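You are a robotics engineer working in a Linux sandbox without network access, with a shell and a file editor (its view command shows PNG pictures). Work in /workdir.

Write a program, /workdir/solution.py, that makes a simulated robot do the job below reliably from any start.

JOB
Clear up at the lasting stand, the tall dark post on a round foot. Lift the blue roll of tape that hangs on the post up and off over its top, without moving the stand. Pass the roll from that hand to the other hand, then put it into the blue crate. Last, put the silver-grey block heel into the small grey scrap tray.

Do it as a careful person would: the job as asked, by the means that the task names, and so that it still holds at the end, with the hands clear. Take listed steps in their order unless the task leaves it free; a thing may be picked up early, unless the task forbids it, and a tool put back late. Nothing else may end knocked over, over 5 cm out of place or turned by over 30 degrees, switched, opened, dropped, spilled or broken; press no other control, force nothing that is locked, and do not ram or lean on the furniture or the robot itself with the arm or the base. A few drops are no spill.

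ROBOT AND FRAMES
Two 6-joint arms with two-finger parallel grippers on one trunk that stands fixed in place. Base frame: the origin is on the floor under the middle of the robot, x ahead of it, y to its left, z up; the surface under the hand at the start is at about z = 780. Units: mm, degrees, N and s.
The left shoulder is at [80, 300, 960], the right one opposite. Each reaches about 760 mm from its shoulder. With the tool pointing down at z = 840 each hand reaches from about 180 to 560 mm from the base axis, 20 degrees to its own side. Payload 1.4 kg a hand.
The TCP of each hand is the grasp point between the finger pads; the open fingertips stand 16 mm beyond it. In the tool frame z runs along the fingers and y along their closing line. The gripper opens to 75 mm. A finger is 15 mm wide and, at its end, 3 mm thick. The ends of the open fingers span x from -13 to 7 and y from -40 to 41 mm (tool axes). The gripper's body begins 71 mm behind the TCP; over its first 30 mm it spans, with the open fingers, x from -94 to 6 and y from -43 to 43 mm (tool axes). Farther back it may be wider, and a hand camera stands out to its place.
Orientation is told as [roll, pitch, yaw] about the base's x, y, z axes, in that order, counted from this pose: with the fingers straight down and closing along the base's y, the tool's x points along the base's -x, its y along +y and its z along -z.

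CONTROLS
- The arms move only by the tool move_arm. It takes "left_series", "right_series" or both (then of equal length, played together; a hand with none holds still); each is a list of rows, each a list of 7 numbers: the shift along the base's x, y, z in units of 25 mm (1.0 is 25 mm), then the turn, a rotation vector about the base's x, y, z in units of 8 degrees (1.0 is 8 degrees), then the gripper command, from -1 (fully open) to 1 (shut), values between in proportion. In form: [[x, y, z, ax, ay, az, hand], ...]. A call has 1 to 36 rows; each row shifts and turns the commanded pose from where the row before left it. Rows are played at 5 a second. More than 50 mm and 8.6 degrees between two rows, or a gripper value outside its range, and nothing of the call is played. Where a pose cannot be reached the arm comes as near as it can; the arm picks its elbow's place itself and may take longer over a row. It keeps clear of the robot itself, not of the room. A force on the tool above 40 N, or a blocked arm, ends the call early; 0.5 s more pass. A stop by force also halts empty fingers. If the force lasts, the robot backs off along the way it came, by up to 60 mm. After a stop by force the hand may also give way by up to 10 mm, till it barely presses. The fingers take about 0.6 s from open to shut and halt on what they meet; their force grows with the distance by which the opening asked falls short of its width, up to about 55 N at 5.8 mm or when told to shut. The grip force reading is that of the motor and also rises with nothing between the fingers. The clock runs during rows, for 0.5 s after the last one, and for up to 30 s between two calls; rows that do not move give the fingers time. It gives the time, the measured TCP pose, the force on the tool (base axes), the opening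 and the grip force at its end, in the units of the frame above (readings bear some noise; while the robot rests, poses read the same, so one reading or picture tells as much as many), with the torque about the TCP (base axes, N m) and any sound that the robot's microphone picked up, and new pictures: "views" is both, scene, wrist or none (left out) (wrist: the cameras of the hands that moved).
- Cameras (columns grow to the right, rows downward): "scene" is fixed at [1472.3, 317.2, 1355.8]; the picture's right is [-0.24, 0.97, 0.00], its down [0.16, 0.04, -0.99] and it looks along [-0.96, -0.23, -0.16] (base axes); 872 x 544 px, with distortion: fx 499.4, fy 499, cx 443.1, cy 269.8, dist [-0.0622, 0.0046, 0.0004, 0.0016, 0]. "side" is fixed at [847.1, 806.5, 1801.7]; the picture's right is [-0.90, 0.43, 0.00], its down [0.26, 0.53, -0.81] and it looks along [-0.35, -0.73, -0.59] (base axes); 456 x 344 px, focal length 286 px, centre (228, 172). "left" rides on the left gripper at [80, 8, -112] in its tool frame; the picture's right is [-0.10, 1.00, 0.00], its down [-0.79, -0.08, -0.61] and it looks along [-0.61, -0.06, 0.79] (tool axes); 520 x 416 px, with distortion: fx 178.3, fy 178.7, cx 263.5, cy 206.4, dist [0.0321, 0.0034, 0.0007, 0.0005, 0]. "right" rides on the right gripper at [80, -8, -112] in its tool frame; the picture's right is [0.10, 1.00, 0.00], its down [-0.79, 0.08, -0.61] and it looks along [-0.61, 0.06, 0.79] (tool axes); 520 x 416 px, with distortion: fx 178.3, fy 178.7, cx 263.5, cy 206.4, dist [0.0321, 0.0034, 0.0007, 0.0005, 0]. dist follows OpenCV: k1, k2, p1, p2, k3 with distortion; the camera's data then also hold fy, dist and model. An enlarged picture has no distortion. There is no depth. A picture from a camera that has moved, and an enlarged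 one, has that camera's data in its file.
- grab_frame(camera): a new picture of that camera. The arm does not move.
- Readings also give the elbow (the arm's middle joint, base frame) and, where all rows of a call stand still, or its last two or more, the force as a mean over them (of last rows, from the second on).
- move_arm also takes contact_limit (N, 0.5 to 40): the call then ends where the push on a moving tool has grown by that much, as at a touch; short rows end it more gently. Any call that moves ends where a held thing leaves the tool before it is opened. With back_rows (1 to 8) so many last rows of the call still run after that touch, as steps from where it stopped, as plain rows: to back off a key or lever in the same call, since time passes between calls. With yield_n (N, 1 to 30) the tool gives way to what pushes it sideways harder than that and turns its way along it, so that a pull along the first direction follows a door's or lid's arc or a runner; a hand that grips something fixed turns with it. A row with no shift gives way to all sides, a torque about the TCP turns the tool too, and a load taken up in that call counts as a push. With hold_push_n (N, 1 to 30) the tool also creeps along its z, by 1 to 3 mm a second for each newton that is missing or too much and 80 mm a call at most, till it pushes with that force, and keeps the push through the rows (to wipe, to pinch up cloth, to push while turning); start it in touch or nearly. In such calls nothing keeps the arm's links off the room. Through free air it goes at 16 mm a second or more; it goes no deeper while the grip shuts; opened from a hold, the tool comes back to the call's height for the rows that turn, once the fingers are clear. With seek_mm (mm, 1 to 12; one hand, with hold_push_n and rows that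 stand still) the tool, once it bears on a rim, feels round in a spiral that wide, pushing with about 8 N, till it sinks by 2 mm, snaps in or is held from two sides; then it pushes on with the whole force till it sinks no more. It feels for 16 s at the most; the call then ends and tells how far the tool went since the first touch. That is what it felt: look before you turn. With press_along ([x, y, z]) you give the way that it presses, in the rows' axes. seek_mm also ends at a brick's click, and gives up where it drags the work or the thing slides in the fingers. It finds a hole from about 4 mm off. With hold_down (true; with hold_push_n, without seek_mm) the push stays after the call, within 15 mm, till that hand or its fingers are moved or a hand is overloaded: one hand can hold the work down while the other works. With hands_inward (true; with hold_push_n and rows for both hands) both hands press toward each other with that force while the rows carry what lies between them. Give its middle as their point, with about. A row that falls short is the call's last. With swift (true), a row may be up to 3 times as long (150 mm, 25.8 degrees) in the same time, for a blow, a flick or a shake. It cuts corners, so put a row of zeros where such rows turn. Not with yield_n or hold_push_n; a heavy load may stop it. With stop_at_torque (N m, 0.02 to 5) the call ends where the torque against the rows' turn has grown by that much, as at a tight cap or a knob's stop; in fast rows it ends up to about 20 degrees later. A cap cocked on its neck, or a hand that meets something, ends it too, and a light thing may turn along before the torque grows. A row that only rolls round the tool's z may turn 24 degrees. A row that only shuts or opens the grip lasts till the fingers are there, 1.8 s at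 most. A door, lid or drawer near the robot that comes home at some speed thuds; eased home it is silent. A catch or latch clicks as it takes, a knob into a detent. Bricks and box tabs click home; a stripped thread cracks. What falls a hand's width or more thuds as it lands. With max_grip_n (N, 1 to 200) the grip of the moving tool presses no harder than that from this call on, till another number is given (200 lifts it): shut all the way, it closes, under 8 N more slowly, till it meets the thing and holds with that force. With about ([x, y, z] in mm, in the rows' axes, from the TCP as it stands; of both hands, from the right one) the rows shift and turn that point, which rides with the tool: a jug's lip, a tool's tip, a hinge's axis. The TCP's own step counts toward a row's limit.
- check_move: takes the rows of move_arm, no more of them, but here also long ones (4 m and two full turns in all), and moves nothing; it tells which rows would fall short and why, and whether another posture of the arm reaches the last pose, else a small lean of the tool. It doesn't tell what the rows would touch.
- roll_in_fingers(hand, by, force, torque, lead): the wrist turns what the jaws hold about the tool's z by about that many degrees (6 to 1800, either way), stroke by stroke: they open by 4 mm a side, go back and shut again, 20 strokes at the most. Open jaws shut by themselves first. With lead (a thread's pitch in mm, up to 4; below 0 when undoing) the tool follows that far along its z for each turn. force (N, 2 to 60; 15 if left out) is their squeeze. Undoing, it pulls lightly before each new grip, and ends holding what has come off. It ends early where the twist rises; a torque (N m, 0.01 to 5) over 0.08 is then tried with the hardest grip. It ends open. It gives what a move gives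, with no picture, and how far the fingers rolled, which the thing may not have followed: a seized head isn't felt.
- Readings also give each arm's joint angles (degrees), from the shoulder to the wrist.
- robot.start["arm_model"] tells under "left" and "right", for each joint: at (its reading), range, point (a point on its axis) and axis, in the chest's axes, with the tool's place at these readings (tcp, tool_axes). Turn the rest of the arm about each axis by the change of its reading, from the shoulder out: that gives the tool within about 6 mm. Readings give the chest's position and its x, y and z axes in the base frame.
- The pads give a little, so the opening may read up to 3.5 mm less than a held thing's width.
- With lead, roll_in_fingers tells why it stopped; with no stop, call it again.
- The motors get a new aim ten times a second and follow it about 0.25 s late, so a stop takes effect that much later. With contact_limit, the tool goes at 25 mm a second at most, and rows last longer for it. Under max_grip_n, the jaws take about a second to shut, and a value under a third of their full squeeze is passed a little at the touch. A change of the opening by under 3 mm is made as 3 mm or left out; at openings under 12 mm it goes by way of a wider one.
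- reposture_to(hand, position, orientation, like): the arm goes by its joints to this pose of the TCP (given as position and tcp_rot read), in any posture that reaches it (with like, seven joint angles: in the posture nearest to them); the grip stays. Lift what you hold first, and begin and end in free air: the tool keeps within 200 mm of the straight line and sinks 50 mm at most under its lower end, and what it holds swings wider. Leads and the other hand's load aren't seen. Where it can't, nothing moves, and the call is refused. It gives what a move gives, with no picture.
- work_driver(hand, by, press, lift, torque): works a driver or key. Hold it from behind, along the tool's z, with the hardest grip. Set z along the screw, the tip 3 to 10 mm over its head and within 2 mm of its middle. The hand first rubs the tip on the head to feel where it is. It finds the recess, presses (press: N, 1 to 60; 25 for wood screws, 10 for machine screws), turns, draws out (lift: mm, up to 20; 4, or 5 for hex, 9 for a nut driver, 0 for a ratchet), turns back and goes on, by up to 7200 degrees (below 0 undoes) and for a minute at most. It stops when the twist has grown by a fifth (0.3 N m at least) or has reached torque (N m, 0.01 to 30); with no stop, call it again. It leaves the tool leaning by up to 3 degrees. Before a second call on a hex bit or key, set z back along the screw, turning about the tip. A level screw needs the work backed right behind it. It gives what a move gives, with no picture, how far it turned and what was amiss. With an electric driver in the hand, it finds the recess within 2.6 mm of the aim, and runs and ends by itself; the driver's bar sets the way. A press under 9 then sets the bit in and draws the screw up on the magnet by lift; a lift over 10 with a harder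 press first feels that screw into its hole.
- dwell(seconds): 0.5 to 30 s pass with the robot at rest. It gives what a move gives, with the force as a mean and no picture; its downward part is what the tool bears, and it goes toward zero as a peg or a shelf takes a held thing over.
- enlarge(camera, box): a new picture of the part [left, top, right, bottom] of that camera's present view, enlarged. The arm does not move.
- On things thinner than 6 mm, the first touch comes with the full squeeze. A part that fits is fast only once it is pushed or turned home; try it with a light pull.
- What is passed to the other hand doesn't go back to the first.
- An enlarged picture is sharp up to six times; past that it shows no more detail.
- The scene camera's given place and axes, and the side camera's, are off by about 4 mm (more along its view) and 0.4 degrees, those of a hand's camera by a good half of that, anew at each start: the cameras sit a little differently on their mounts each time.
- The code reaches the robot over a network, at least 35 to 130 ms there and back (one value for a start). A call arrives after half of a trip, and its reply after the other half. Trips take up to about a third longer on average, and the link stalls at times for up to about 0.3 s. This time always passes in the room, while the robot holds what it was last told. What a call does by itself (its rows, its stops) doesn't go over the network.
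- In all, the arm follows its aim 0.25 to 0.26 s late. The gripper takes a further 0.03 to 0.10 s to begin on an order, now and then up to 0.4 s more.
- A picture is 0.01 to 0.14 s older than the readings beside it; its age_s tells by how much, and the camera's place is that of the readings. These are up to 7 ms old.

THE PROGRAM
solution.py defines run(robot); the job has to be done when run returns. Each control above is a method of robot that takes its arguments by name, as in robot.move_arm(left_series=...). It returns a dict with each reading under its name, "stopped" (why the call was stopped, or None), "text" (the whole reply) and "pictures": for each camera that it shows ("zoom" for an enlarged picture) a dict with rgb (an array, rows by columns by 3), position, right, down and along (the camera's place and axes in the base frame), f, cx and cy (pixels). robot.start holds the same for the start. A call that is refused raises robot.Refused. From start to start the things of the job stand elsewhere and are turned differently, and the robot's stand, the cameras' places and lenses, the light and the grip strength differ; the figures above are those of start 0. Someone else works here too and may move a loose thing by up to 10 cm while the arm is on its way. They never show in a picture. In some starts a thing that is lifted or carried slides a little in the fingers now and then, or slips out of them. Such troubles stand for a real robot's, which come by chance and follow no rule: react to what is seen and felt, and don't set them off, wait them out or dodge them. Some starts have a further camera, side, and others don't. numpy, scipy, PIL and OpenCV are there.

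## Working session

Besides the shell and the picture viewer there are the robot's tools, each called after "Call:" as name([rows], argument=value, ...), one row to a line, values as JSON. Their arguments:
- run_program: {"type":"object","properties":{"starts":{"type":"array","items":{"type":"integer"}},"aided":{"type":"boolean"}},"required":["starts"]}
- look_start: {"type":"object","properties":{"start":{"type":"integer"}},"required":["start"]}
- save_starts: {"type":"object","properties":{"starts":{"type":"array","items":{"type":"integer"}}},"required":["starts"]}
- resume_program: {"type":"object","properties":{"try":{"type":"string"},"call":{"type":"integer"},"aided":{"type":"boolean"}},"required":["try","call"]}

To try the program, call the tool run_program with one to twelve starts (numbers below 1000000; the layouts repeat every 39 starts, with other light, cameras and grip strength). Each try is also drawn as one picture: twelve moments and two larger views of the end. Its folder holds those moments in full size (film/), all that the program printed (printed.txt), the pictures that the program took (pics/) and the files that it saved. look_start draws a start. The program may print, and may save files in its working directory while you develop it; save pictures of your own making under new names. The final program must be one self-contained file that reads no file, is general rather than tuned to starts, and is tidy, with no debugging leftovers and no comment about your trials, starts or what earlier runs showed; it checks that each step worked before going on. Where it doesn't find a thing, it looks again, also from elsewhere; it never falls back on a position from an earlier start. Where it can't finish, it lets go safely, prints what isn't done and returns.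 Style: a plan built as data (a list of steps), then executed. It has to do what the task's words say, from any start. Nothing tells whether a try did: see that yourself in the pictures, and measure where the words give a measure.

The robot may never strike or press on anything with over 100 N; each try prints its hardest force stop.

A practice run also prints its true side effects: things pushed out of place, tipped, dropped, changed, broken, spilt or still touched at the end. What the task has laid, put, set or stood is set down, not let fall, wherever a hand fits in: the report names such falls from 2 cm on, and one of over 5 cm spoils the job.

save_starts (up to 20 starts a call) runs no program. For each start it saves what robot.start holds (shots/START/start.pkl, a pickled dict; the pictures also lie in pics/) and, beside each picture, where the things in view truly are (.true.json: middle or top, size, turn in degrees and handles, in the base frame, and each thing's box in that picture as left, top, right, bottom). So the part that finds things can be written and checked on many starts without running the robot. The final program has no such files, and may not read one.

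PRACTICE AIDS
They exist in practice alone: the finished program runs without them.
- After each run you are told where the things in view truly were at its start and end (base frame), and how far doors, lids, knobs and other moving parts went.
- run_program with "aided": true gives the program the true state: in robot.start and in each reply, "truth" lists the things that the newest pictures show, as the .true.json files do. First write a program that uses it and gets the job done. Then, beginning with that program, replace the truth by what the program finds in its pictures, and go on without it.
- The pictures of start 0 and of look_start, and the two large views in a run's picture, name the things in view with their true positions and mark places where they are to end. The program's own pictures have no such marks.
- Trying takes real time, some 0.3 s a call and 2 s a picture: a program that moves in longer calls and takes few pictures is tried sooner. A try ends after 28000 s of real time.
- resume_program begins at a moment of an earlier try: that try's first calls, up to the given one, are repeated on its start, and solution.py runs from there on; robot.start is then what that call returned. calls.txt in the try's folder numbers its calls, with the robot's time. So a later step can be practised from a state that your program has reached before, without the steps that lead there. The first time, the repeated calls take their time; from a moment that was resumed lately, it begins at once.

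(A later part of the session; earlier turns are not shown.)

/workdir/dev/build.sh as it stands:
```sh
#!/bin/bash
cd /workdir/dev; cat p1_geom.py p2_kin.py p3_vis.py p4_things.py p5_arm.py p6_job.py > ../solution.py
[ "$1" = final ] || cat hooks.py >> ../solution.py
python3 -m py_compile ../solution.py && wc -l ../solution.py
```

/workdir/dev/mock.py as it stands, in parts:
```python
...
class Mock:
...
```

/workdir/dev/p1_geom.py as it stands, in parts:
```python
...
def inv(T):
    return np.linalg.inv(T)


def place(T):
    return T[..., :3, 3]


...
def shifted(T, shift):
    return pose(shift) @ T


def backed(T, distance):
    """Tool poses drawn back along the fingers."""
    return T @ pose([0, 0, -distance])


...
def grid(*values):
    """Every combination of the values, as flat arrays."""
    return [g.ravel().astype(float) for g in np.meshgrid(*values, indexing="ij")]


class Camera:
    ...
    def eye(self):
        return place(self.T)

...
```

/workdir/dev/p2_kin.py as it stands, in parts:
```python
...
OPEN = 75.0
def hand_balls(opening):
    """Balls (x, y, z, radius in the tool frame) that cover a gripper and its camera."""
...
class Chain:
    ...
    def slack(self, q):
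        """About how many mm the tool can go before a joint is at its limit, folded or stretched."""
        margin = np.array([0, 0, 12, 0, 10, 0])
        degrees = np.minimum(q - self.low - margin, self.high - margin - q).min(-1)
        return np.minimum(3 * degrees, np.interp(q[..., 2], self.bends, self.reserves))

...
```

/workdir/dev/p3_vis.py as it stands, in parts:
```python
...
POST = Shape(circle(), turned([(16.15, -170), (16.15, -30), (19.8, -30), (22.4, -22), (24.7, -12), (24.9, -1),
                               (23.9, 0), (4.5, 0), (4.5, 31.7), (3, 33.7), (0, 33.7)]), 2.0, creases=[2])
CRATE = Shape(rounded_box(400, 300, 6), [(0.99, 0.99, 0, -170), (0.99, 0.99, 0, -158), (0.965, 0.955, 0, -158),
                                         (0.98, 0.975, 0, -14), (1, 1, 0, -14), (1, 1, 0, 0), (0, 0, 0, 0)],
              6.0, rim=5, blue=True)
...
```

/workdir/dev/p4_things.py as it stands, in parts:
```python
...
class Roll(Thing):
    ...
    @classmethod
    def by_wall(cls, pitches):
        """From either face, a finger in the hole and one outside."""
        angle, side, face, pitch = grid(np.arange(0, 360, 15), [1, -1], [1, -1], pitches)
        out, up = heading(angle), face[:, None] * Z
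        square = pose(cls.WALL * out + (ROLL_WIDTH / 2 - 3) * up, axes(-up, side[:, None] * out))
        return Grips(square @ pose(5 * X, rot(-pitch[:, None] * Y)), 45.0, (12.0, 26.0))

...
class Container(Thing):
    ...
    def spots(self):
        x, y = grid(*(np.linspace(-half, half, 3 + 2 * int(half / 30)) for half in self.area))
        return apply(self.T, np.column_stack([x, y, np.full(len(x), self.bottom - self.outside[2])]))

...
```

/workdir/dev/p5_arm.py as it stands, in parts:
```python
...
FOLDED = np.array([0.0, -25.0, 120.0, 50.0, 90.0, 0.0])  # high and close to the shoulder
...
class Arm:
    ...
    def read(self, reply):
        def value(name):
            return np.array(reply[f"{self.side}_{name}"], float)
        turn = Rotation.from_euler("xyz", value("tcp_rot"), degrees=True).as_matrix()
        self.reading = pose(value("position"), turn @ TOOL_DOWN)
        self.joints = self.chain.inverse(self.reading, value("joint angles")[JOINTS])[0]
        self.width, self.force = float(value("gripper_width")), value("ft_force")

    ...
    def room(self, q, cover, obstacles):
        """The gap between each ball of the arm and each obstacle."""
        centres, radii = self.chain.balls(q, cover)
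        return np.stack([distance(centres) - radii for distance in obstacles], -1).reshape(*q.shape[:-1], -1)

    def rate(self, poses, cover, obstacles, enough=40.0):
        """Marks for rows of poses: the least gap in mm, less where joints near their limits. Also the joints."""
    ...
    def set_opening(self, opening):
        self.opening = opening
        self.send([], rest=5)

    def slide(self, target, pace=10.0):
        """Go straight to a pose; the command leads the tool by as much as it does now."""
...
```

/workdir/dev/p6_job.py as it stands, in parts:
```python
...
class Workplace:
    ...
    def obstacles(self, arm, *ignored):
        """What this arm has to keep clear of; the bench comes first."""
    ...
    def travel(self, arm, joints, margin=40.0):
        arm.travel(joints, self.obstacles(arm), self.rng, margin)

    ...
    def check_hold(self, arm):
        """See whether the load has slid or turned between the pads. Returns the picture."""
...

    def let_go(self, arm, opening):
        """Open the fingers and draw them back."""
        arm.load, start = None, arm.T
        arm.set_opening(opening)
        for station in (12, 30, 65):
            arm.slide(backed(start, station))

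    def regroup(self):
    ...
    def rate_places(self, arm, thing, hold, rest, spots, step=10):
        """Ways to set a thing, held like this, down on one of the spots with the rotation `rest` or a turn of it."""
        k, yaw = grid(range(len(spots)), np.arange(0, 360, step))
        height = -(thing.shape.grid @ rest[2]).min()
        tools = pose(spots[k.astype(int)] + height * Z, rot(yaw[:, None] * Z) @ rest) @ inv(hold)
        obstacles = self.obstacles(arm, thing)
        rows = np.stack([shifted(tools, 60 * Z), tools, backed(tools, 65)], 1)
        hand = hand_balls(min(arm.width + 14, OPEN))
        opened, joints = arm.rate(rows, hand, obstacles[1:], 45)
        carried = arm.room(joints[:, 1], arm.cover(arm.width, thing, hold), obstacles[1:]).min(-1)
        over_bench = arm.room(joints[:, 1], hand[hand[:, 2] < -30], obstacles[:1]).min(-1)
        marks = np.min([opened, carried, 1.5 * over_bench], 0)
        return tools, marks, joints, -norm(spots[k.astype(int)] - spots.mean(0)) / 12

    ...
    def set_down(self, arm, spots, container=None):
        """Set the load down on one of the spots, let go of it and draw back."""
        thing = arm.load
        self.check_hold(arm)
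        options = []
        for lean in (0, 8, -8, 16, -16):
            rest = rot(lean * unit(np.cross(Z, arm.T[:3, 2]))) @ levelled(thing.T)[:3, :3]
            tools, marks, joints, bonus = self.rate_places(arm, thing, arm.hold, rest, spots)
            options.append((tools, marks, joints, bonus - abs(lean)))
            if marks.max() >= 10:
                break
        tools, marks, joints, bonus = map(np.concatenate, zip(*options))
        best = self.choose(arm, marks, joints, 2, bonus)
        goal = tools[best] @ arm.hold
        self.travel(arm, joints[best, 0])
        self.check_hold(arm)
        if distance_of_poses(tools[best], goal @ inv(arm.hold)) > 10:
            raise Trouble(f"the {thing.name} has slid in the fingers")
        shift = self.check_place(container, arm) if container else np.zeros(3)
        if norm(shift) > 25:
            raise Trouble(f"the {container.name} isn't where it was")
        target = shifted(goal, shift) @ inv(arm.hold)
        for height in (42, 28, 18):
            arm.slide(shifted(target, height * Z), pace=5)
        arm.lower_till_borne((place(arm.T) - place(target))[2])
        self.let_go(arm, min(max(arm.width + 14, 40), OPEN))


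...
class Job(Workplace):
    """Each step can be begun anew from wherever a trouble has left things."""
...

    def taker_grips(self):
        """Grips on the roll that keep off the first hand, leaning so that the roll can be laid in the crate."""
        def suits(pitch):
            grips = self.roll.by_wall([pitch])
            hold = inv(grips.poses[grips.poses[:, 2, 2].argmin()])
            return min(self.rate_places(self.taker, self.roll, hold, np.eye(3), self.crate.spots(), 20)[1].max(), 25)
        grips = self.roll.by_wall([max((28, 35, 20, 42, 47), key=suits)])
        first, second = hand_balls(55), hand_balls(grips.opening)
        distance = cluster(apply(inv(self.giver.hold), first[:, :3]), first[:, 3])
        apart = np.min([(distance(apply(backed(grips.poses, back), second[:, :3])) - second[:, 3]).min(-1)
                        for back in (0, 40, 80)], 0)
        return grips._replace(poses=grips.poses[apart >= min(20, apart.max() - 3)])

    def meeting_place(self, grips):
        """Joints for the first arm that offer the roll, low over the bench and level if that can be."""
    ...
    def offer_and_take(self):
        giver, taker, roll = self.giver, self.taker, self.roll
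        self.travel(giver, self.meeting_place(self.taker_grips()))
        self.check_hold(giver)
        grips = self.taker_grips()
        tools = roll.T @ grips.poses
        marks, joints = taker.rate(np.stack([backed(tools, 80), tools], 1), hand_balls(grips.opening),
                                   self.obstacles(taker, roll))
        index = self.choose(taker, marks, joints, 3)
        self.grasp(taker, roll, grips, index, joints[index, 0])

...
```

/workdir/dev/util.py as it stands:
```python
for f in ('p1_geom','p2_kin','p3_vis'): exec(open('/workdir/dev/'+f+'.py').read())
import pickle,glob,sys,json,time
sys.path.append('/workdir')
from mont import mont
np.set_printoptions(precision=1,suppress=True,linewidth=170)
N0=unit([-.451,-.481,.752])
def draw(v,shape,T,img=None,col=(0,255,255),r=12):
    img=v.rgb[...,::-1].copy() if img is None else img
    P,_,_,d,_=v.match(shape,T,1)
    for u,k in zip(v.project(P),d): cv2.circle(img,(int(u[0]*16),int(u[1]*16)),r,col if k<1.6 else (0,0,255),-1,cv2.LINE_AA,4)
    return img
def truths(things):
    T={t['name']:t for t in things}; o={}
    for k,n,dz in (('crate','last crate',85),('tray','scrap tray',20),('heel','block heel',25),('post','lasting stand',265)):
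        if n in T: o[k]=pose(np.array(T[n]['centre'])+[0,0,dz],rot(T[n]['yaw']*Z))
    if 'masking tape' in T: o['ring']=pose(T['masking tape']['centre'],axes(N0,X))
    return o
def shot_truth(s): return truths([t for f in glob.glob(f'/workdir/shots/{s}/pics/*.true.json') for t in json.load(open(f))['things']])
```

```bash
cd /workdir/dev && cat > t22.py <<'E'
from mock import *
for n in (35,28,3,0):
    m=Mock(n); j=Job(m); j.crate.T=m.G[id(CRATE)]; j.post.T=m.G[id(POST)]; arm=j.arms['left']; arm.width=17
    j.arms['right'].joints=FOLDED.copy()
    for pitch in (10,20,28,35,42,47,55):
        g=Roll.by_wall([pitch]); o=[]
        for k in np.flatnonzero(g.poses[:,2,2]<0)[:2]:
            hold=inv(g.poses[k]); tools,marks,joints,b=j.rate_places(arm,j.roll,hold,np.eye(3),j.crate.spots(),10); i=marks.argmax()
            ob=j.obstacles(arm,j.roll); r=np.array([arm.room(q,hand_balls(31),ob[1:]).reshape(-1,len(ob)-1) for q in joints[i]]); w=np.unravel_index(r.argmin(),r.shape)
            o.append('%.0f slack %.0f row%d ball%d obs%d at %s q2 %.0f'%(marks[i],arm.chain.slack(joints[i]).min(),*w,place(tools[i]@hold)[:2].round(),joints[i,1,2]))
        print(n,pitch,' | '.join(o))
E
OMP_NUM_THREADS=1 python3 t22.py
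```

```text
35 10 -0 slack 10 row1 ball21 obs9 at [602. 229.] q2 51 | -0 slack 10 row1 ball22 obs9 at [602. 200.] q2 49
35 20 -5 slack 13 row2 ball21 obs9 at [602. 229.] q2 52 | -0 slack 7 row1 ball22 obs9 at [602. 142.] q2 47
35 28 -0 slack 7 row1 ball19 obs10 at [631. 258.] q2 46 | 0 slack 13 row2 ball32 obs10 at [631. 171.] q2 51
35 35 -3 slack 13 row2 ball32 obs9 at [631. 258.] q2 51 | 1 slack 12 row2 ball32 obs9 at [660. 171.] q2 49
35 42 -0 slack 7 row1 ball19 obs10 at [690. 258.] q2 44 | 6 slack 14 row2 ball32 obs10 at [660. 142.] q2 50
35 47 7 slack 14 row2 ball32 obs10 at [660. 142.] q2 48 | 16 slack 16 row1 ball20 obs11 at [690. 142.] q2 50
35 55 -1 slack 41 row2 ball32 obs10 at [660. 142.] q2 64 | -1 slack 41 row2 ball32 obs9 at [720. 200.] q2 64
28 10 -0 slack 16 row1 ball21 obs9 at [602. 279.] q2 55 | -0 slack 16 row1 ball22 obs9 at [602. 250.] q2 54
28 20 -0 slack 15 row1 ball21 obs9 at [602. 308.] q2 55 | -0 slack 16 row1 ball22 obs9 at [602. 192.] q2 53
28 28 1 slack 5 row2 ball32 obs9 at [572. 192.] q2 44 | 5 slack 5 row1 ball20 obs11 at [631. 192.] q2 45
28 35 1 slack 7 row2 ball32 obs9 at [660. 279.] q2 46 | 1 slack 16 row2 ball32 obs9 at [660. 221.] q2 52
28 42 5 slack 5 row2 ball32 obs11 at [660. 308.] q2 43 | 6 slack 16 row2 ball32 obs10 at [660. 192.] q2 52
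28 47 9 slack 12 row2 ball32 obs9 at [720. 279.] q2 47 | 17 slack 19 row1 ball20 obs11 at [690. 192.] q2 52
28 55 -1 slack 41 row2 ball32 obs10 at [660. 192.] q2 64 | -1 slack 43 row2 ball32 obs9 at [720. 221.] q2 64
3 10 -0 slack 17 row1 ball21 obs9 at [602. 300.] q2 55 | -0 slack 17 row1 ball22 obs9 at [602. 300.] q2 55
3 20 -0 slack 18 row1 ball21 obs9 at [602. 358.] q2 55 | -0 slack 19 row1 ball22 obs9 at [602. 242.] q2 55
3 28 6 slack 6 row1 ball19 obs10 at [631. 358.] q2 45 | 6 slack 6 row1 ball20 obs11 at [631. 242.] q2 45
3 35 1 slack 14 row2 ball32 obs9 at [660. 329.] q2 51 | 1 slack 14 row2 ball32 obs9 at [660. 271.] q2 51
3 42 6 slack 13 row2 ball32 obs11 at [660. 358.] q2 49 | 6 slack 13 row2 ball32 obs10 at [660. 242.] q2 49
3 47 16 slack 16 row1 ball19 obs10 at [690. 358.] q2 51 | 16 slack 16 row1 ball20 obs11 at [690. 242.] q2 51
3 55 -1 slack 43 row2 ball32 obs9 at [720. 358.] q2 65 | -1 slack 43 row2 ball32 obs9 at [720. 242.] q2 65
0 10 26 slack 32 row2 ball32 obs11 at [581. 379.] q2 63 | 26 slack 35 row2 ball32 obs10 at [581. 321.] q2 66
0 20 17 slack 21 row0 ball19 obs10 at [610. 379.] q2 56 | 17 slack 21 row1 ball20 obs11 at [610. 321.] q2 57
0 28 16 slack 16 row1 ball19 obs10 at [640. 379.] q2 53 | 14 slack 18 row2 ball32 obs10 at [640. 350.] q2 54
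0 35 23 slack 23 row2 ball32 obs9 at [670. 350.] q2 57 | 18 slack 22 row2 ball32 obs11 at [610. 408.] q2 56
0 42 25 slack 25 row2 ball32 obs11 at [699. 321.] q2 56 | 24 slack 30 row2 ball32 obs10 at [670. 321.] q2 61
0 47 26 slack 36 row1 ball19 obs10 at [699. 379.] q2 62 | 27 slack 27 row2 ball32 obs9 at [699. 379.] q2 57
0 55 -1 slack 90 row2 ball32 obs9 at [670. 408.] q2 85 | -1 slack 90 row2 ball32 obs11 at [610. 408.] q2 86
```

```bash
cd /workdir/dev && python3 - <<'E'
def sub(f,a,b):
    s=open(f).read(); assert s.count(a)==1,(f,a,s.count(a)); open(f,'w').write(s.replace(a,b))
f='p6_job.py'
sub(f,'''    def let_go(self, arm, opening):
        """Open the fingers and draw them back."""
        arm.load, start = None, arm.T
        arm.set_opening(opening)
        for station in (12, 30, 65):
            arm.slide(backed(start, station))
''','''    def let_go(self, arm, opening, way=None):
        """Open the fingers and draw them off this way, or else back along themselves."""
        arm.load, start = None, arm.T
        arm.set_opening(opening)
        for station in (14, 32, 60):
            arm.slide(backed(start, station) if way is None else shifted(start, station * way))
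''')
sub(f,'''        rows = np.stack([shifted(tools, 60 * Z), tools, backed(tools, 65)], 1)
        hand = hand_balls(min(arm.width + 14, OPEN))
        opened, joints = arm.rate(rows, hand, obstacles[1:], 45)
''','''        hand = hand_balls(min(arm.width + 14, OPEN))
        opened, joints = arm.rate(np.stack([shifted(tools, 60 * Z), tools], 1), hand, obstacles[1:], 45)
''')
sub(f,"self.let_go(arm, min(max(arm.width + 14, 40), OPEN))","self.let_go(arm, np.clip(arm.width + 14, 40, OPEN), Z)")
sub(f,'''    def taker_grips(self):
        """Grips on the roll that keep off the first hand, leaning so that the roll can be laid in the crate."""
        def suits(pitch):
            grips = self.roll.by_wall([pitch])
            hold = inv(grips.poses[grips.poses[:, 2, 2].argmin()])
            return min(self.rate_places(self.taker, self.roll, hold, np.eye(3), self.crate.spots(), 20)[1].max(), 25)
        grips = self.roll.by_wall([max((28, 35, 20, 42, 47), key=suits)])
        first''','''    def crate_grips(self):
        """Grips on the roll that lean so that the second hand can lay it in the crate."""
        kinds = [self.roll.by_wall([pitch], [side]) for pitch in (20, 28, 35, 42, 47) for side in (1, -1)]
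        marks = [self.rate_places(self.taker, self.roll, inv(kind.poses[0]), np.eye(3), self.crate.spots(), 20)[1].max()
                 for kind in kinds]
        fitting = [kind.poses for kind, mark in zip(kinds, marks) if mark >= min(25, max(marks) - 5)]
        return kinds[0]._replace(poses=np.concatenate(fitting))

    def off_giver(self, grips):
        """Those of the grips that keep off the first hand."""
        first''')
sub(f,'''        self.travel(giver, self.meeting_place(self.taker_grips()))
        self.check_hold(giver)
        grips = self.taker_grips()
''','''        grips = self.crate_grips()
        self.travel(giver, self.meeting_place(self.off_giver(grips)))
        self.check_hold(giver)
        grips = self.off_giver(grips)
''')
sub('p4_things.py','''    def by_wall(cls, pitches):
        """From either face, a finger in the hole and one outside."""
        angle, side, face, pitch = grid(np.arange(0, 360, 15), [1, -1], [1, -1], pitches)''','''    def by_wall(cls, pitches, sides=(1, -1)):
        """From either face, the upper first, a finger in the hole and one outside."""
        angle, side, face, pitch = grid(np.arange(0, 360, 15), sides, [1, -1], pitches)''')
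E
(OMP_NUM_THREADS=1 python3 mock.py 0 3 6 24 > m0.txt 2>&1 & OMP_NUM_THREADS=1 python3 mock.py 1 28 35 > m1.txt 2>&1; wait; cat m0.txt m1.txt | grep -v Done | cut -c1-260); ./build.sh
```

```text
0 15s rows 746 calls 92 pics 42 take:12/36 meet:40/49 offe:40/99 set_:44/50 pick:15/115 set_:13/62
3 15s rows 748 calls 92 pics 42 take:12/62 meet:40/57 offe:40/52 set_:26/32 pick:17/94 set_:17/58
6 15s rows 697 calls 91 pics 42 take:12/58 meet:40/49 offe:40/71 set_:30/112 pick:16/128 set_:16/136
24 15s rows 737 calls 92 pics 42 take:12/58 meet:40/61 offe:40/56 set_:30/60 pick:16/118 set_:16/45
1 15s rows 713 calls 91 pics 42 take:12/53 meet:40/79 offe:40/84 set_:30/120 pick:15/106 set_:15/69
28 15s rows 750 calls 91 pics 42 take:12/71 meet:39/76 offe:34/39 set_:27/30 pick:13/52 set_:9/48
35 15s rows 751 calls 93 pics 42 take:12/50 meet:40/76 offe:40/69 set_:26/31 pick:13/64 set_:9/50
1493 ../solution.py
```

Call:
run_program(starts=[11,12,13,15,16,17,18,19,20,28], aided=true)

```text
start 11: the program ran to its end; ended at 281 s after 153 calls; force stops 0; side effects: none; picture: runs/012_start11/film.png
truly, at the start (base frame, mm): masking tape middle [563.0, -241.0, 1235.0], turned -92.0 degrees; last crate middle [640.0, 350.0, 865.0], turned 0.0 degrees; block heel middle [543.0, -136.0, 816.0], turned -32.0 degrees; scrap tray middle [584.0, 79.0, 800.0], turned -21.0 degrees; lasting stand middle [561.0, -245.0, 1015.0], turned -90.0 degrees; sponge middle [600.0, -510.0, 796.0]; insole board offcut middle [553.0, 108.0, 785.0], turned 28.0 degrees; cement brush middle [460.0, -610.0, 788.0], turned 86.0 degrees; insole board offcut middle [579.0, 66.0, 785.0], turned 61.0 degrees; cement pot middle [590.0, -630.0, 808.0], turned -90.0 degrees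; stand wing screw middle [586.0, -215.0, 1235.0], turned to 0.4 degrees (shut 0.0, open 180.0); staple carton flap middle [499.0, 645.0, 782.0], turned to 86.0 degrees (shut 0.0, open 88.0); stand pin middle [561.0, -245.0, 1268.0], turned to 0.5 degrees (shut 0.0, open 360.0)
truly, at the end (base frame, mm): masking tape middle [687.0, 358.0, 796.0], turned 47.0 degrees; last crate middle [640.0, 350.0, 865.0], turned 0.0 degrees; block heel middle [590.0, 87.0, 811.0], turned 57.0 degrees; scrap tray middle [584.0, 79.0, 800.0], turned -21.0 degrees; lasting stand middle [561.0, -245.0, 1015.0], turned -90.0 degrees; stand pin middle [561.0, -245.0, 1268.0], turned to 0.5 degrees (shut 0.0, open 360.0); stand wing screw middle [586.0, -215.0, 1235.0], turned to 0.4 degrees (shut 0.0, open 180.0); insole board offcut middle [553.0, 108.0, 785.0], turned 28.0 degrees; insole board offcut middle [579.0, 66.0, 785.0], turned 61.0 degrees; sponge middle [600.0, -510.0, 796.0]; cement brush middle [460.0, -610.0, 788.0], turned 86.0 degrees; insole board offcut middle [627.0, 80.0, 785.0], turned 46.0 degrees
truly, parts that move: stand wing screw turns from 0 (shut) to 180 (open) degrees: 0.4 at the start, 0.4 to 0.4 on the way, 0.4 at the end; staple carton flap turns from 0 (shut) to 88 (open) degrees: 86 at the start, 86 to 86 on the way, 86 at the end; stand pin turns from 0 (shut) to 360 (open) degrees: 0.5 at the start, 0.5 to 0.5 on the way, 0.5 at the end; magazine cover slides from 0 (shut) to 105 (open) mm: 0 at the start, 0 to 0 on the way, 0 at the end; safety foot slides from 0 (shut) to 5 (open) mm: -0 at the start, -0 to -0 on the way, -0 at the end
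pass the roll to the other hand: the roll isn't seen before the hand
Done: the roll is in the crate and the heel in the tray.

start 12: the program ran to its end; ended at 225 s after 133 calls; force stops 0; side effects: none; picture: runs/012_start12/film.png
truly, at the start (base frame, mm): masking tape middle [513.0, -341.0, 1235.0], turned -92.0 degrees; last crate middle [590.0, 250.0, 865.0], turned 0.0 degrees; block heel middle [493.0, -236.0, 816.0], turned -32.0 degrees; scrap tray middle [500.0, -74.0, 800.0], turned 67.0 degrees; lasting stand middle [511.0, -345.0, 1015.0], turned -90.0 degrees; staple carton flap middle [449.0, 545.0, 782.0], turned to 86.0 degrees (shut 0.0, open 88.0); insole board offcut middle [470.0, -104.0, 785.0], turned 116.0 degrees; staple carton middle [505.0, 581.0, 791.0], turned -147.0 degrees; insole board offcut middle [513.0, -79.0, 785.0], turned 149.0 degrees; magazine cover middle [495.0, 623.0, 799.0], slid to 0.0 (shut 0.0, open 105.0); insole board offcut middle [501.0, -31.0, 785.0], turned 134.0 degrees; air coupler middle [392.0, 671.0, 800.0], turned 99.0 degrees; safety foot middle [612.0, 672.0, 796.0], slid to -0.0 (shut 0.0, open 5.0); sponge middle [550.0, -610.0, 796.0]; stapler trigger middle [536.0, 693.0, 800.0], turned to -0.0 degrees (shut 0.0, open 24.0); two-strap shoe last middle [720.0, 650.0, 832.0], turned 77.0 degrees
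truly, at the end (base frame, mm): masking tape middle [608.0, 221.0, 796.0], turned -27.0 degrees; last crate middle [590.0, 250.0, 865.0], turned 0.0 degrees; block heel middle [506.0, -69.0, 812.0], turned -12.0 degrees; scrap tray middle [500.0, -74.0, 800.0], turned 67.0 degrees; lasting stand middle [511.0, -345.0, 1015.0], turned -90.0 degrees; stand wing screw middle [536.0, -315.0, 1235.0], turned to 0.4 degrees (shut 0.0, open 180.0); stand pin middle [511.0, -345.0, 1268.0], turned to 0.5 degrees (shut 0.0, open 360.0); insole board offcut middle [470.0, -104.0, 785.0], turned 116.0 degrees; staple carton flap middle [449.0, 545.0, 782.0], turned to 86.0 degrees (shut 0.0, open 88.0); insole board offcut middle [513.0, -79.0, 785.0], turned 149.0 degrees; insole board offcut middle [501.0, -31.0, 785.0], turned 134.0 degrees; staple strip middle [498.0, 567.0, 784.0], turned -147.0 degrees; staple strip middle [486.0, 580.0, 784.0], turned -147.0 degrees; staple carton middle [505.0, 581.0, 791.0], turned -147.0 degrees; magazine cover middle [495.0, 623.0, 799.0], slid to 0.0 (shut 0.0, open 105.0); air coupler middle [392.0, 671.0, 800.0], turned 99.0 degrees
truly, parts that move: staple carton flap turns from 0 (shut) to 88 (open) degrees: 86 at the start, 86 to 86 on the way, 86 at the end; magazine cover slides from 0 (shut) to 105 (open) mm: 0 at the start, 0 to 0 on the way, 0 at the end; safety foot slides from 0 (shut) to 5 (open) mm: -0 at the start, -0 to -0 on the way, -0 at the end; stapler trigger turns from 0 (shut) to 24 (open) degrees: -0 at the start, -0 to -0 on the way, -0 at the end; stand wing screw turns from 0 (shut) to 180 (open) degrees: 0.4 at the start, 0.4 to 0.4 on the way, 0.4 at the end; stand pin turns from 0 (shut) to 360 (open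) degrees: 0.5 at the start, 0.5 to 0.5 on the way, 0.5 at the end
Done: the roll is in the crate and the heel in the tray.

start 13: the program ran to its end; ended at 249 s after 149 calls; force stops 0; side effects: none; picture: runs/012_start13/film.png
truly, at the start (base frame, mm): masking tape middle [513.0, -341.0, 1235.0], turned -92.0 degrees; last crate middle [590.0, 250.0, 865.0], turned 0.0 degrees; block heel middle [493.0, -236.0, 816.0], turned -32.0 degrees; scrap tray middle [472.0, -49.0, 800.0], turned -104.0 degrees; lasting stand middle [511.0, -345.0, 1015.0], turned -90.0 degrees; staple carton flap middle [449.0, 545.0, 782.0], turned to 86.0 degrees (shut 0.0, open 88.0); insole board offcut middle [478.0, -92.0, 785.0], turned -37.0 degrees; staple carton middle [505.0, 581.0, 791.0], turned -147.0 degrees; insole board offcut middle [458.0, -46.0, 785.0], turned -22.0 degrees; insole board offcut middle [497.0, -15.0, 785.0], turned -55.0 degrees; magazine cover middle [495.0, 623.0, 799.0], slid to 0.0 (shut 0.0, open 105.0); air coupler middle [392.0, 671.0, 800.0], turned 99.0 degrees; stapler trigger middle [536.0, 693.0, 800.0], turned to -0.0 degrees (shut 0.0, open 24.0); two-strap shoe last middle [720.0, 650.0, 832.0], turned 77.0 degrees; sponge middle [550.0, -610.0, 796.0]; stand wing screw middle [536.0, -315.0, 1235.0], turned to 0.4 degrees (shut 0.0, open 180.0)
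truly, at the end (base frame, mm): masking tape middle [630.0, 214.0, 796.0], turned 33.0 degrees; last crate middle [590.0, 250.0, 865.0], turned 0.0 degrees; block heel middle [480.0, -46.0, 811.0], turned -10.0 degrees; scrap tray middle [472.0, -49.0, 800.0], turned -104.0 degrees; lasting stand middle [511.0, -345.0, 1015.0], turned -90.0 degrees; stand wing screw middle [536.0, -315.0, 1235.0], turned to 0.3 degrees (shut 0.0, open 180.0); stand pin middle [511.0, -345.0, 1268.0], turned to 0.5 degrees (shut 0.0, open 360.0); insole board offcut middle [478.0, -92.0, 785.0], turned -37.0 degrees; insole board offcut middle [458.0, -46.0, 785.0], turned -22.0 degrees; staple carton flap middle [449.0, 545.0, 782.0], turned to 86.0 degrees (shut 0.0, open 88.0); staple strip middle [498.0, 567.0, 784.0], turned -147.0 degrees; insole board offcut middle [497.0, -15.0, 785.0], turned -55.0 degrees; staple strip middle [486.0, 580.0, 784.0], turned -147.0 degrees; staple carton middle [505.0, 581.0, 791.0], turned -147.0 degrees; magazine cover middle [495.0, 623.0, 799.0], slid to 0.0 (shut 0.0, open 105.0); air coupler middle [392.0, 671.0, 800.0], turned 99.0 degrees
truly, parts that move: staple carton flap turns from 0 (shut) to 88 (open) degrees: 86 at the start, 86 to 86 on the way, 86 at the end; magazine cover slides from 0 (shut) to 105 (open) mm: 0 at the start, 0 to 0 on the way, 0 at the end; stapler trigger turns from 0 (shut) to 24 (open) degrees: -0 at the start, -0 to -0 on the way, -0 at the end; stand wing screw turns from 0 (shut) to 180 (open) degrees: 0.4 at the start, 0.3 to 0.4 on the way, 0.3 at the end; stand pin turns from 0 (shut) to 360 (open) degrees: 0.5 at the start, 0.5 to 0.5 on the way, 0.5 at the end
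put the heel into the tray: the heel isn't where it was
Done: the roll is in the crate and the heel in the tray.

start 15: the program ran to its end; ended at 237 s after 133 calls; force stops 0; side effects: none; picture: runs/012_start15/film.png
truly, at the start (base frame, mm): masking tape middle [563.0, -241.0, 1235.0], turned -92.0 degrees; last crate middle [640.0, 350.0, 865.0], turned 0.0 degrees; block heel middle [543.0, -136.0, 816.0], turned -32.0 degrees; scrap tray middle [501.0, 64.0, 800.0], turned -145.0 degrees; lasting stand middle [561.0, -245.0, 1015.0], turned -90.0 degrees; sponge middle [600.0, -510.0, 796.0]; insole board offcut middle [493.0, 75.0, 785.0], turned -63.0 degrees; insole board offcut middle [477.0, 28.0, 785.0], turned -78.0 degrees; cement brush middle [460.0, -610.0, 788.0], turned 86.0 degrees; insole board offcut middle [542.0, 74.0, 785.0], turned -96.0 degrees; cement pot middle [590.0, -630.0, 808.0], turned -90.0 degrees; staple carton flap middle [499.0, 645.0, 782.0], turned to 86.0 degrees (shut 0.0, open 88.0); stand pin middle [561.0, -245.0, 1268.0], turned to 0.5 degrees (shut 0.0, open 360.0)
truly, at the end (base frame, mm): masking tape middle [639.0, 358.0, 796.0], turned 20.0 degrees; last crate middle [640.0, 350.0, 865.0], turned 0.0 degrees; block heel middle [498.0, 52.0, 811.0], turned 88.0 degrees; scrap tray middle [501.0, 64.0, 800.0], turned -145.0 degrees; lasting stand middle [561.0, -245.0, 1015.0], turned -90.0 degrees; stand pin middle [561.0, -245.0, 1268.0], turned to 0.5 degrees (shut 0.0, open 360.0); stand wing screw middle [586.0, -215.0, 1235.0], turned to 0.4 degrees (shut 0.0, open 180.0); insole board offcut middle [492.0, 76.0, 785.0], turned -64.0 degrees; insole board offcut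 middle [477.0, 28.0, 785.0], turned -78.0 degrees; insole board offcut middle [542.0, 74.0, 785.0], turned -96.0 degrees; sponge middle [600.0, -510.0, 796.0]; cement brush middle [460.0, -610.0, 788.0], turned 86.0 degrees
truly, parts that move: staple carton flap turns from 0 (shut) to 88 (open) degrees: 86 at the start, 86 to 86 on the way, 86 at the end; stand pin turns from 0 (shut) to 360 (open) degrees: 0.5 at the start, 0.5 to 0.5 on the way, 0.5 at the end; stand wing screw turns from 0 (shut) to 180 (open) degrees: 0.4 at the start, 0.4 to 0.4 on the way, 0.4 at the end; magazine cover slides from 0 (shut) to 105 (open) mm: 0 at the start, 0 to 0 on the way, 0 at the end; stapler trigger turns from 0 (shut) to 24 (open) degrees: -0 at the start, -0 to -0 on the way, -0 at the end
Done: the roll is in the crate and the heel in the tray.

start 16: the program ran to its end; ended at 195 s after 134 calls; force stops 0; side effects: none; picture: runs/012_start16/film.png
truly, at the start (base frame, mm): masking tape middle [513.0, -341.0, 1235.0], turned -92.0 degrees; last crate middle [590.0, 250.0, 865.0], turned 0.0 degrees; block heel middle [493.0, -236.0, 816.0], turned -32.0 degrees; scrap tray middle [561.0, -19.0, 800.0], turned 86.0 degrees; lasting stand middle [511.0, -345.0, 1015.0], turned -90.0 degrees; staple carton flap middle [449.0, 545.0, 782.0], turned to 86.0 degrees (shut 0.0, open 88.0); insole board offcut middle [548.0, 23.0, 785.0], turned 152.0 degrees; staple carton middle [505.0, 581.0, 791.0], turned -147.0 degrees; magazine cover middle [495.0, 623.0, 799.0], slid to 0.0 (shut 0.0, open 105.0); insole board offcut middle [575.0, -20.0, 785.0], turned 167.0 degrees; air coupler middle [392.0, 671.0, 800.0], turned 99.0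 degrees; two-strap shoe last middle [720.0, 650.0, 832.0], turned 77.0 degrees; sponge middle [550.0, -610.0, 796.0]; stand wing screw middle [536.0, -315.0, 1235.0], turned to 0.4 degrees (shut 0.0, open 180.0); air stapler middle [507.0, 694.0, 801.0], turned 99.0 degrees; two-strap shoe last middle [801.0, 632.0, 832.0], turned 60.0 degrees
truly, at the end (base frame, mm): masking tape middle [511.0, -343.0, 1236.0], turned -79.0 degrees; last crate middle [590.0, 250.0, 865.0], turned 0.0 degrees; block heel middle [492.0, -237.0, 816.0], turned -33.0 degrees; scrap tray middle [561.0, -19.0, 800.0], turned 86.0 degrees; lasting stand middle [509.0, -347.0, 1015.0], turned -91.0 degrees; stand wing screw middle [533.0, -317.0, 1235.0], turned to 0.0 degrees (shut 0.0, open 180.0); stand pin middle [509.0, -347.0, 1268.0], turned to -0.8 degrees (shut 0.0, open 360.0); staple carton flap middle [449.0, 545.0, 782.0], turned to 86.0 degrees (shut 0.0, open 88.0); staple strip middle [498.0, 567.0, 784.0], turned -147.0 degrees; staple strip middle [486.0, 580.0, 784.0], turned -147.0 degrees; staple carton middle [505.0, 581.0, 791.0], turned -147.0 degrees; magazine cover middle [495.0, 623.0, 799.0], slid to 0.0 (shut 0.0, open 105.0); insole board offcut middle [548.0, 23.0, 785.0], turned 152.0 degrees; air coupler middle [392.0, 671.0, 800.0], turned 99.0 degrees; sponge middle [550.0, -610.0, 796.0]; insole board offcut middle [575.0, -20.0, 785.0], turned 167.0 degrees
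truly, parts that move: staple carton flap turns from 0 (shut) to 88 (open) degrees: 86 at the start, 86 to 86 on the way, 86 at the end; magazine cover slides from 0 (shut) to 105 (open) mm: 0 at the start, 0 to 0 on the way, 0 at the end; stand wing screw turns from 0 (shut) to 180 (open) degrees: 0.4 at the start, -0 to 0.4 on the way, 0 at the end; stand pin turns from 0 (shut) to 360 (open) degrees: 0.5 at the start, -0.8 to 1 on the way, -0.8 at the end
lift the roll off the post: the right arm is held back
lift the roll off the post: the right arm is held back
lift the roll off the post: the right arm is held back
lift the roll off the post: the right arm is held back
lift the roll off the post: the right arm is held back
lift the roll off the post: the right arm is held back
Not done: lift the roll off the post; pass the roll to the other hand; draw the first hand back; put the roll into the crate; take the second hand clear; find the tray; put the heel into the tray; take the first hand clear

start 17: the program ran to its end; ended at 237 s after 133 calls; force stops 0; side effects: none; picture: runs/012_start17/film.png
truly, at the start (base frame, mm): masking tape middle [513.0, -341.0, 1235.0], turned -92.0 degrees; last crate middle [590.0, 250.0, 865.0], turned 0.0 degrees; block heel middle [493.0, -236.0, 816.0], turned -32.0 degrees; scrap tray middle [516.0, -19.0, 800.0], turned -16.0 degrees; lasting stand middle [511.0, -345.0, 1015.0], turned -90.0 degrees; staple carton flap middle [449.0, 545.0, 782.0], turned to 86.0 degrees (shut 0.0, open 88.0); staple carton middle [505.0, 581.0, 791.0], turned -147.0 degrees; insole board offcut middle [482.0, 7.0, 785.0], turned 33.0 degrees; insole board offcut middle [559.0, -15.0, 785.0], turned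 51.0 degrees; magazine cover middle [495.0, 623.0, 799.0], slid to 0.0 (shut 0.0, open 105.0); insole board offcut middle [512.0, -33.0, 785.0], turned 66.0 degrees; air coupler middle [392.0, 671.0, 800.0], turned 99.0 degrees; safety foot middle [612.0, 672.0, 796.0], slid to -0.0 (shut 0.0, open 5.0); sponge middle [550.0, -610.0, 796.0]; stapler trigger middle [536.0, 693.0, 800.0], turned to -0.0 degrees (shut 0.0, open 24.0); two-strap shoe last middle [720.0, 650.0, 832.0], turned 77.0 degrees
truly, at the end (base frame, mm): masking tape middle [585.0, 249.0, 796.0], turned -12.0 degrees; last crate middle [590.0, 250.0, 865.0], turned 0.0 degrees; block heel middle [518.0, -8.0, 811.0], turned 69.0 degrees; scrap tray middle [516.0, -19.0, 800.0], turned -16.0 degrees; lasting stand middle [511.0, -345.0, 1015.0], turned -90.0 degrees; stand wing screw middle [536.0, -315.0, 1235.0], turned to 0.3 degrees (shut 0.0, open 180.0); stand pin middle [511.0, -345.0, 1268.0], turned to 0.5 degrees (shut 0.0, open 360.0); staple carton flap middle [449.0, 545.0, 782.0], turned to 86.0 degrees (shut 0.0, open 88.0); staple strip middle [498.0, 567.0, 784.0], turned -147.0 degrees; staple strip middle [486.0, 580.0, 784.0], turned -147.0 degrees; insole board offcut middle [513.0, -32.0, 785.0], turned 66.0 degrees; insole board offcut middle [482.0, 7.0, 785.0], turned 33.0 degrees; staple carton middle [505.0, 581.0, 791.0], turned -147.0 degrees; magazine cover middle [495.0, 623.0, 799.0], slid to 0.0 (shut 0.0, open 105.0); insole board offcut middle [559.0, -14.0, 785.0], turned 51.0 degrees; air coupler middle [392.0, 671.0, 800.0], turned 99.0 degrees
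truly, parts that move: staple carton flap turns from 0 (shut) to 88 (open) degrees: 86 at the start, 86 to 86 on the way, 86 at the end; magazine cover slides from 0 (shut) to 105 (open) mm: 0 at the start, 0 to 0 on the way, 0 at the end; safety foot slides from 0 (shut) to 5 (open) mm: -0 at the start, -0 to -0 on the way, -0 at the end; stapler trigger turns from 0 (shut) to 24 (open) degrees: -0 at the start, -0 to -0 on the way, -0 at the end; stand wing screw turns from 0 (shut) to 180 (open) degrees: 0.4 at the start, 0.3 to 0.4 on the way, 0.3 at the end; stand pin turns from 0 (shut) to 360 (open) degrees: 0.5 at the start, 0.5 to 0.5 on the way, 0.5 at the end
Done: the roll is in the crate and the heel in the tray.

start 18: the program ran to its end; ended at 246 s after 139 calls; force stops 0; side effects: none; picture: runs/012_start18/film.png
truly, at the start (base frame, mm): masking tape middle [513.0, -341.0, 1235.0], turned -92.0 degrees; last crate middle [590.0, 250.0, 865.0], turned 0.0 degrees; block heel middle [493.0, -236.0, 816.0], turned -32.0 degrees; scrap tray middle [408.0, 25.0, 800.0], turned 0.0 degrees; lasting stand middle [511.0, -345.0, 1015.0], turned -90.0 degrees; insole board offcut middle [448.0, 41.0, 785.0], turned 67.0 degrees; staple carton middle [505.0, 581.0, 791.0], turned -147.0 degrees; insole board offcut middle [369.0, 41.0, 785.0], turned 49.0 degrees; insole board offcut middle [408.0, 11.0, 785.0], turned 82.0 degrees; magazine cover middle [495.0, 623.0, 799.0], slid to 0.0 (shut 0.0, open 105.0); sponge middle [550.0, -610.0, 796.0]; two-strap shoe last middle [720.0, 650.0, 832.0], turned 77.0 degrees; stand wing screw middle [536.0, -315.0, 1235.0], turned to 0.4 degrees (shut 0.0, open 180.0); air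 stapler middle [507.0, 694.0, 801.0], turned 99.0 degrees; stand pin middle [511.0, -345.0, 1268.0], turned to 0.5 degrees (shut 0.0, open 360.0); cement brush middle [410.0, -710.0, 788.0], turned 86.0 degrees
truly, at the end (base frame, mm): masking tape middle [600.0, 217.0, 796.0], turned -24.0 degrees; last crate middle [590.0, 250.0, 865.0], turned 0.0 degrees; block heel middle [409.0, 35.0, 811.0], turned 89.0 degrees; scrap tray middle [408.0, 25.0, 800.0], turned 0.0 degrees; lasting stand middle [511.0, -345.0, 1015.0], turned -90.0 degrees; stand wing screw middle [536.0, -315.0, 1235.0], turned to 0.4 degrees (shut 0.0, open 180.0); stand pin middle [511.0, -345.0, 1268.0], turned to 0.5 degrees (shut 0.0, open 360.0); insole board offcut middle [369.0, 41.0, 785.0], turned 49.0 degrees; insole board offcut middle [448.0, 41.0, 785.0], turned 67.0 degrees; staple carton flap middle [449.0, 545.0, 782.0], turned to 86.0 degrees (shut 0.0, open 88.0); insole board offcut middle [408.0, 11.0, 785.0], turned 82.0 degrees; staple strip middle [498.0, 567.0, 784.0], turned -147.0 degrees; staple strip middle [486.0, 580.0, 784.0], turned -147.0 degrees; staple carton middle [505.0, 581.0, 791.0], turned -147.0 degrees; magazine cover middle [495.0, 623.0, 799.0], slid to 0.0 (shut 0.0, open 105.0); air coupler middle [392.0, 671.0, 800.0], turned 99.0 degrees
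truly, parts that move: magazine cover slides from 0 (shut) to 105 (open) mm: 0 at the start, 0 to 0 on the way, 0 at the end; stand wing screw turns from 0 (shut) to 180 (open) degrees: 0.4 at the start, 0.4 to 0.4 on the way, 0.4 at the end; stand pin turns from 0 (shut) to 360 (open) degrees: 0.5 at the start, 0.5 to 0.5 on the way, 0.5 at the end; staple carton flap turns from 0 (shut) to 88 (open) degrees: 86 at the start, 86 to 86 on the way, 86 at the end
Done: the roll is in the crate and the heel in the tray.

start 19: the program ran to its end; ended at 256 s after 148 calls; force stops 0; side effects: none; picture: runs/012_start19/film.png
truly, at the start (base frame, mm): masking tape middle [513.0, -391.0, 1235.0], turned -92.0 degrees; last crate middle [590.0, 200.0, 865.0], turned 0.0 degrees; block heel middle [493.0, -286.0, 816.0], turned -32.0 degrees; scrap tray middle [390.0, -134.0, 800.0], turned -92.0 degrees; lasting stand middle [511.0, -395.0, 1015.0], turned -90.0 degrees; insole board offcut middle [404.0, -175.0, 785.0], turned -25.0 degrees; insole board offcut middle [376.0, -134.0, 785.0], turned -10.0 degrees; insole board offcut middle [407.0, -95.0, 785.0], turned -43.0 degrees; staple carton flap middle [449.0, 495.0, 782.0], turned to 86.0 degrees (shut 0.0, open 88.0); staple carton middle [505.0, 531.0, 791.0], turned -147.0 degrees; stand wing screw middle [536.0, -365.0, 1235.0], turned to 0.4 degrees (shut 0.0, open 180.0); magazine cover middle [495.0, 573.0, 799.0], slid to 0.0 (shut 0.0, open 105.0); sponge middle [550.0, -660.0, 796.0]; stand pin middle [511.0, -395.0, 1268.0], turned to 0.5 degrees (shut 0.0, open 360.0); air coupler middle [392.0, 621.0, 800.0], turned 99.0 degrees
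truly, at the end (base frame, mm): masking tape middle [626.0, 202.0, 796.0], turned 18.0 degrees; last crate middle [590.0, 200.0, 865.0], turned 0.0 degrees; block heel middle [401.0, -129.0, 812.0], turned 0.0 degrees; scrap tray middle [390.0, -134.0, 800.0], turned -92.0 degrees; lasting stand middle [511.0, -395.0, 1015.0], turned -90.0 degrees; insole board offcut middle [404.0, -175.0, 785.0], turned -25.0 degrees; insole board offcut middle [376.0, -134.0, 785.0], turned -10.0 degrees; stand wing screw middle [536.0, -365.0, 1235.0], turned to 0.4 degrees (shut 0.0, open 180.0); insole board offcut middle [407.0, -95.0, 785.0], turned -43.0 degrees; stand pin middle [511.0, -395.0, 1268.0], turned to 0.5 degrees (shut 0.0, open 360.0); staple carton flap middle [449.0, 495.0, 782.0], turned to 86.0 degrees (shut 0.0, open 88.0); staple carton middle [505.0, 531.0, 791.0], turned -147.0 degrees; magazine cover middle [495.0, 573.0, 799.0], slid to 0.0 (shut 0.0, open 105.0); air coupler middle [392.0, 621.0, 800.0], turned 99.0 degrees
truly, parts that move: staple carton flap turns from 0 (shut) to 88 (open) degrees: 86 at the start, 86 to 86 on the way, 86 at the end; stand wing screw turns from 0 (shut) to 180 (open) degrees: 0.4 at the start, 0.4 to 0.4 on the way, 0.4 at the end; magazine cover slides from 0 (shut) to 105 (open) mm: 0 at the start, 0 to 0 on the way, 0 at the end; stand pin turns from 0 (shut) to 360 (open) degrees: 0.5 at the start, 0.5 to 0.5 on the way, 0.5 at the end
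pass the roll to the other hand: the roll isn't where it was
Done: the roll is in the crate and the heel in the tray.

start 20: the program ran to its end; ended at 269 s after 158 calls; force stops 0; side effects: none; picture: runs/012_start20/film.png
truly, at the start (base frame, mm): masking tape middle [513.0, -391.0, 1235.0], turned -92.0 degrees; last crate middle [590.0, 200.0, 865.0], turned 0.0 degrees; block heel middle [493.0, -286.0, 816.0], turned -32.0 degrees; scrap tray middle [497.0, -105.0, 800.0], turned 111.0 degrees; lasting stand middle [511.0, -395.0, 1015.0], turned -90.0 degrees; insole board offcut middle [496.0, -147.0, 785.0], turned 160.0 degrees; insole board offcut middle [510.0, -100.0, 785.0], turned -167.0 degrees; insole board offcut middle [468.0, -73.0, 785.0], turned 178.0 degrees; stand wing screw middle [536.0, -365.0, 1235.0], turned to 0.4 degrees (shut 0.0, open 180.0); sponge middle [550.0, -660.0, 796.0]; stand pin middle [511.0, -395.0, 1268.0], turned to 0.5 degrees (shut 0.0, open 360.0)
truly, at the end (base frame, mm): masking tape middle [596.0, 162.0, 796.0], turned 4.0 degrees; last crate middle [590.0, 200.0, 865.0], turned 0.0 degrees; block heel middle [503.0, -100.0, 812.0], turned 12.0 degrees; scrap tray middle [497.0, -105.0, 800.0], turned 111.0 degrees; lasting stand middle [511.0, -395.0, 1015.0], turned -90.0 degrees; stand wing screw middle [536.0, -365.0, 1235.0], turned to 0.3 degrees (shut 0.0, open 180.0); stand pin middle [511.0, -395.0, 1268.0], turned to 0.5 degrees (shut 0.0, open 360.0); insole board offcut middle [496.0, -147.0, 785.0], turned 160.0 degrees; insole board offcut middle [468.0, -73.0, 785.0], turned 178.0 degrees; staple strip middle [498.0, 517.0, 784.0], turned -147.0 degrees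; staple strip middle [486.0, 530.0, 784.0], turned -147.0 degrees; staple carton middle [505.0, 531.0, 791.0], turned -147.0 degrees; magazine cover middle [495.0, 573.0, 799.0], slid to 0.0 (shut 0.0, open 105.0)
truly, parts that move: stand wing screw turns from 0 (shut) to 180 (open) degrees: 0.4 at the start, 0.3 to 0.4 on the way, 0.3 at the end; stand pin turns from 0 (shut) to 360 (open) degrees: 0.5 at the start, 0.5 to 0.5 on the way, 0.5 at the end; magazine cover slides from 0 (shut) to 105 (open) mm: 0 at the start, 0 to 0 on the way, 0 at the end; safety foot slides from 0 (shut) to 5 (open) mm: -0 at the start, -0 to -0 on the way, -0 at the end; stapler trigger turns from 0 (shut) to 24 (open) degrees: -0 at the start, -0 to -0 on the way, -0 at the end
put the heel into the tray: the heel has left the right hand
Done: the roll is in the crate and the heel in the tray.

start 28: the program ran to its end; ended at 548 s after 408 calls; force stops 0; side effects: heel tipped; heel on the floor; heel was dropped, not set down; picture: runs/012_start28/film.png
truly, at the start (base frame, mm): masking tape middle [613.0, -341.0, 1235.0], turned -92.0 degrees; last crate middle [690.0, 250.0, 865.0], turned 0.0 degrees; block heel middle [593.0, -236.0, 816.0], turned -32.0 degrees; scrap tray middle [574.0, -23.0, 800.0], turned 16.0 degrees; lasting stand middle [611.0, -345.0, 1015.0], turned -90.0 degrees; insole board offcut middle [532.0, -19.0, 785.0], turned 65.0 degrees; insole board offcut middle [578.0, -36.0, 785.0], turned 98.0 degrees; staple carton flap middle [549.0, 545.0, 782.0], turned to 86.0 degrees (shut 0.0, open 88.0); insole board offcut middle [608.0, 4.0, 785.0], turned 83.0 degrees; sponge middle [650.0, -610.0, 796.0];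 stand wing screw middle [636.0, -315.0, 1235.0], turned to 0.4 degrees (shut 0.0, open 180.0); staple carton middle [605.0, 581.0, 791.0], turned -147.0 degrees; air coupler middle [492.0, 671.0, 800.0], turned 99.0 degrees; stand pin middle [611.0, -345.0, 1268.0], turned to 0.5 degrees (shut 0.0, open 360.0); magazine cover middle [595.0, 623.0, 799.0], slid to 0.0 (shut 0.0, open 105.0); cement brush middle [510.0, -710.0, 788.0], turned 86.0 degrees
truly, at the end (base frame, mm): masking tape middle [695.0, 259.0, 796.0], turned -38.0 degrees; last crate middle [690.0, 250.0, 865.0], turned 0.0 degrees; scrap tray middle [574.0, -23.0, 800.0], turned 16.0 degrees; lasting stand middle [611.0, -345.0, 1015.0], turned -90.0 degrees; stand wing screw middle [636.0, -315.0, 1235.0], turned to 0.3 degrees (shut 0.0, open 180.0); stand pin middle [611.0, -345.0, 1268.0], turned to 0.5 degrees (shut 0.0, open 360.0); staple carton flap middle [549.0, 545.0, 782.0], turned to 86.0 degrees (shut 0.0, open 88.0); insole board offcut middle [532.0, -19.0, 785.0], turned 65.0 degrees; insole board offcut middle [578.0, -36.0, 785.0], turned 98.0 degrees; staple strip middle [598.0, 567.0, 784.0], turned -147.0 degrees; staple strip middle [586.0, 580.0, 784.0], turned -147.0 degrees
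truly, parts that move: staple carton flap turns from 0 (shut) to 88 (open) degrees: 86 at the start, 86 to 86 on the way, 86 at the end; stand wing screw turns from 0 (shut) to 180 (open) degrees: 0.4 at the start, 0.3 to 0.4 on the way, 0.3 at the end; stand pin turns from 0 (shut) to 360 (open) degrees: 0.5 at the start, 0.5 to 0.5 on the way, 0.5 at the end; magazine cover slides from 0 (shut) to 105 (open) mm: 0 at the start, 0 to 0 on the way, 0 at the end
put the heel into the tray: the heel isn't where it was
put the heel into the tray: the heel has left the right hand
put the heel into the tray: the heel isn't found
put the heel into the tray: the right hand has no room
put the heel into the tray: the heel isn't found
put the heel into the tray: the heel isn't found
Not done: put the heel into the tray; take the first hand clear
```

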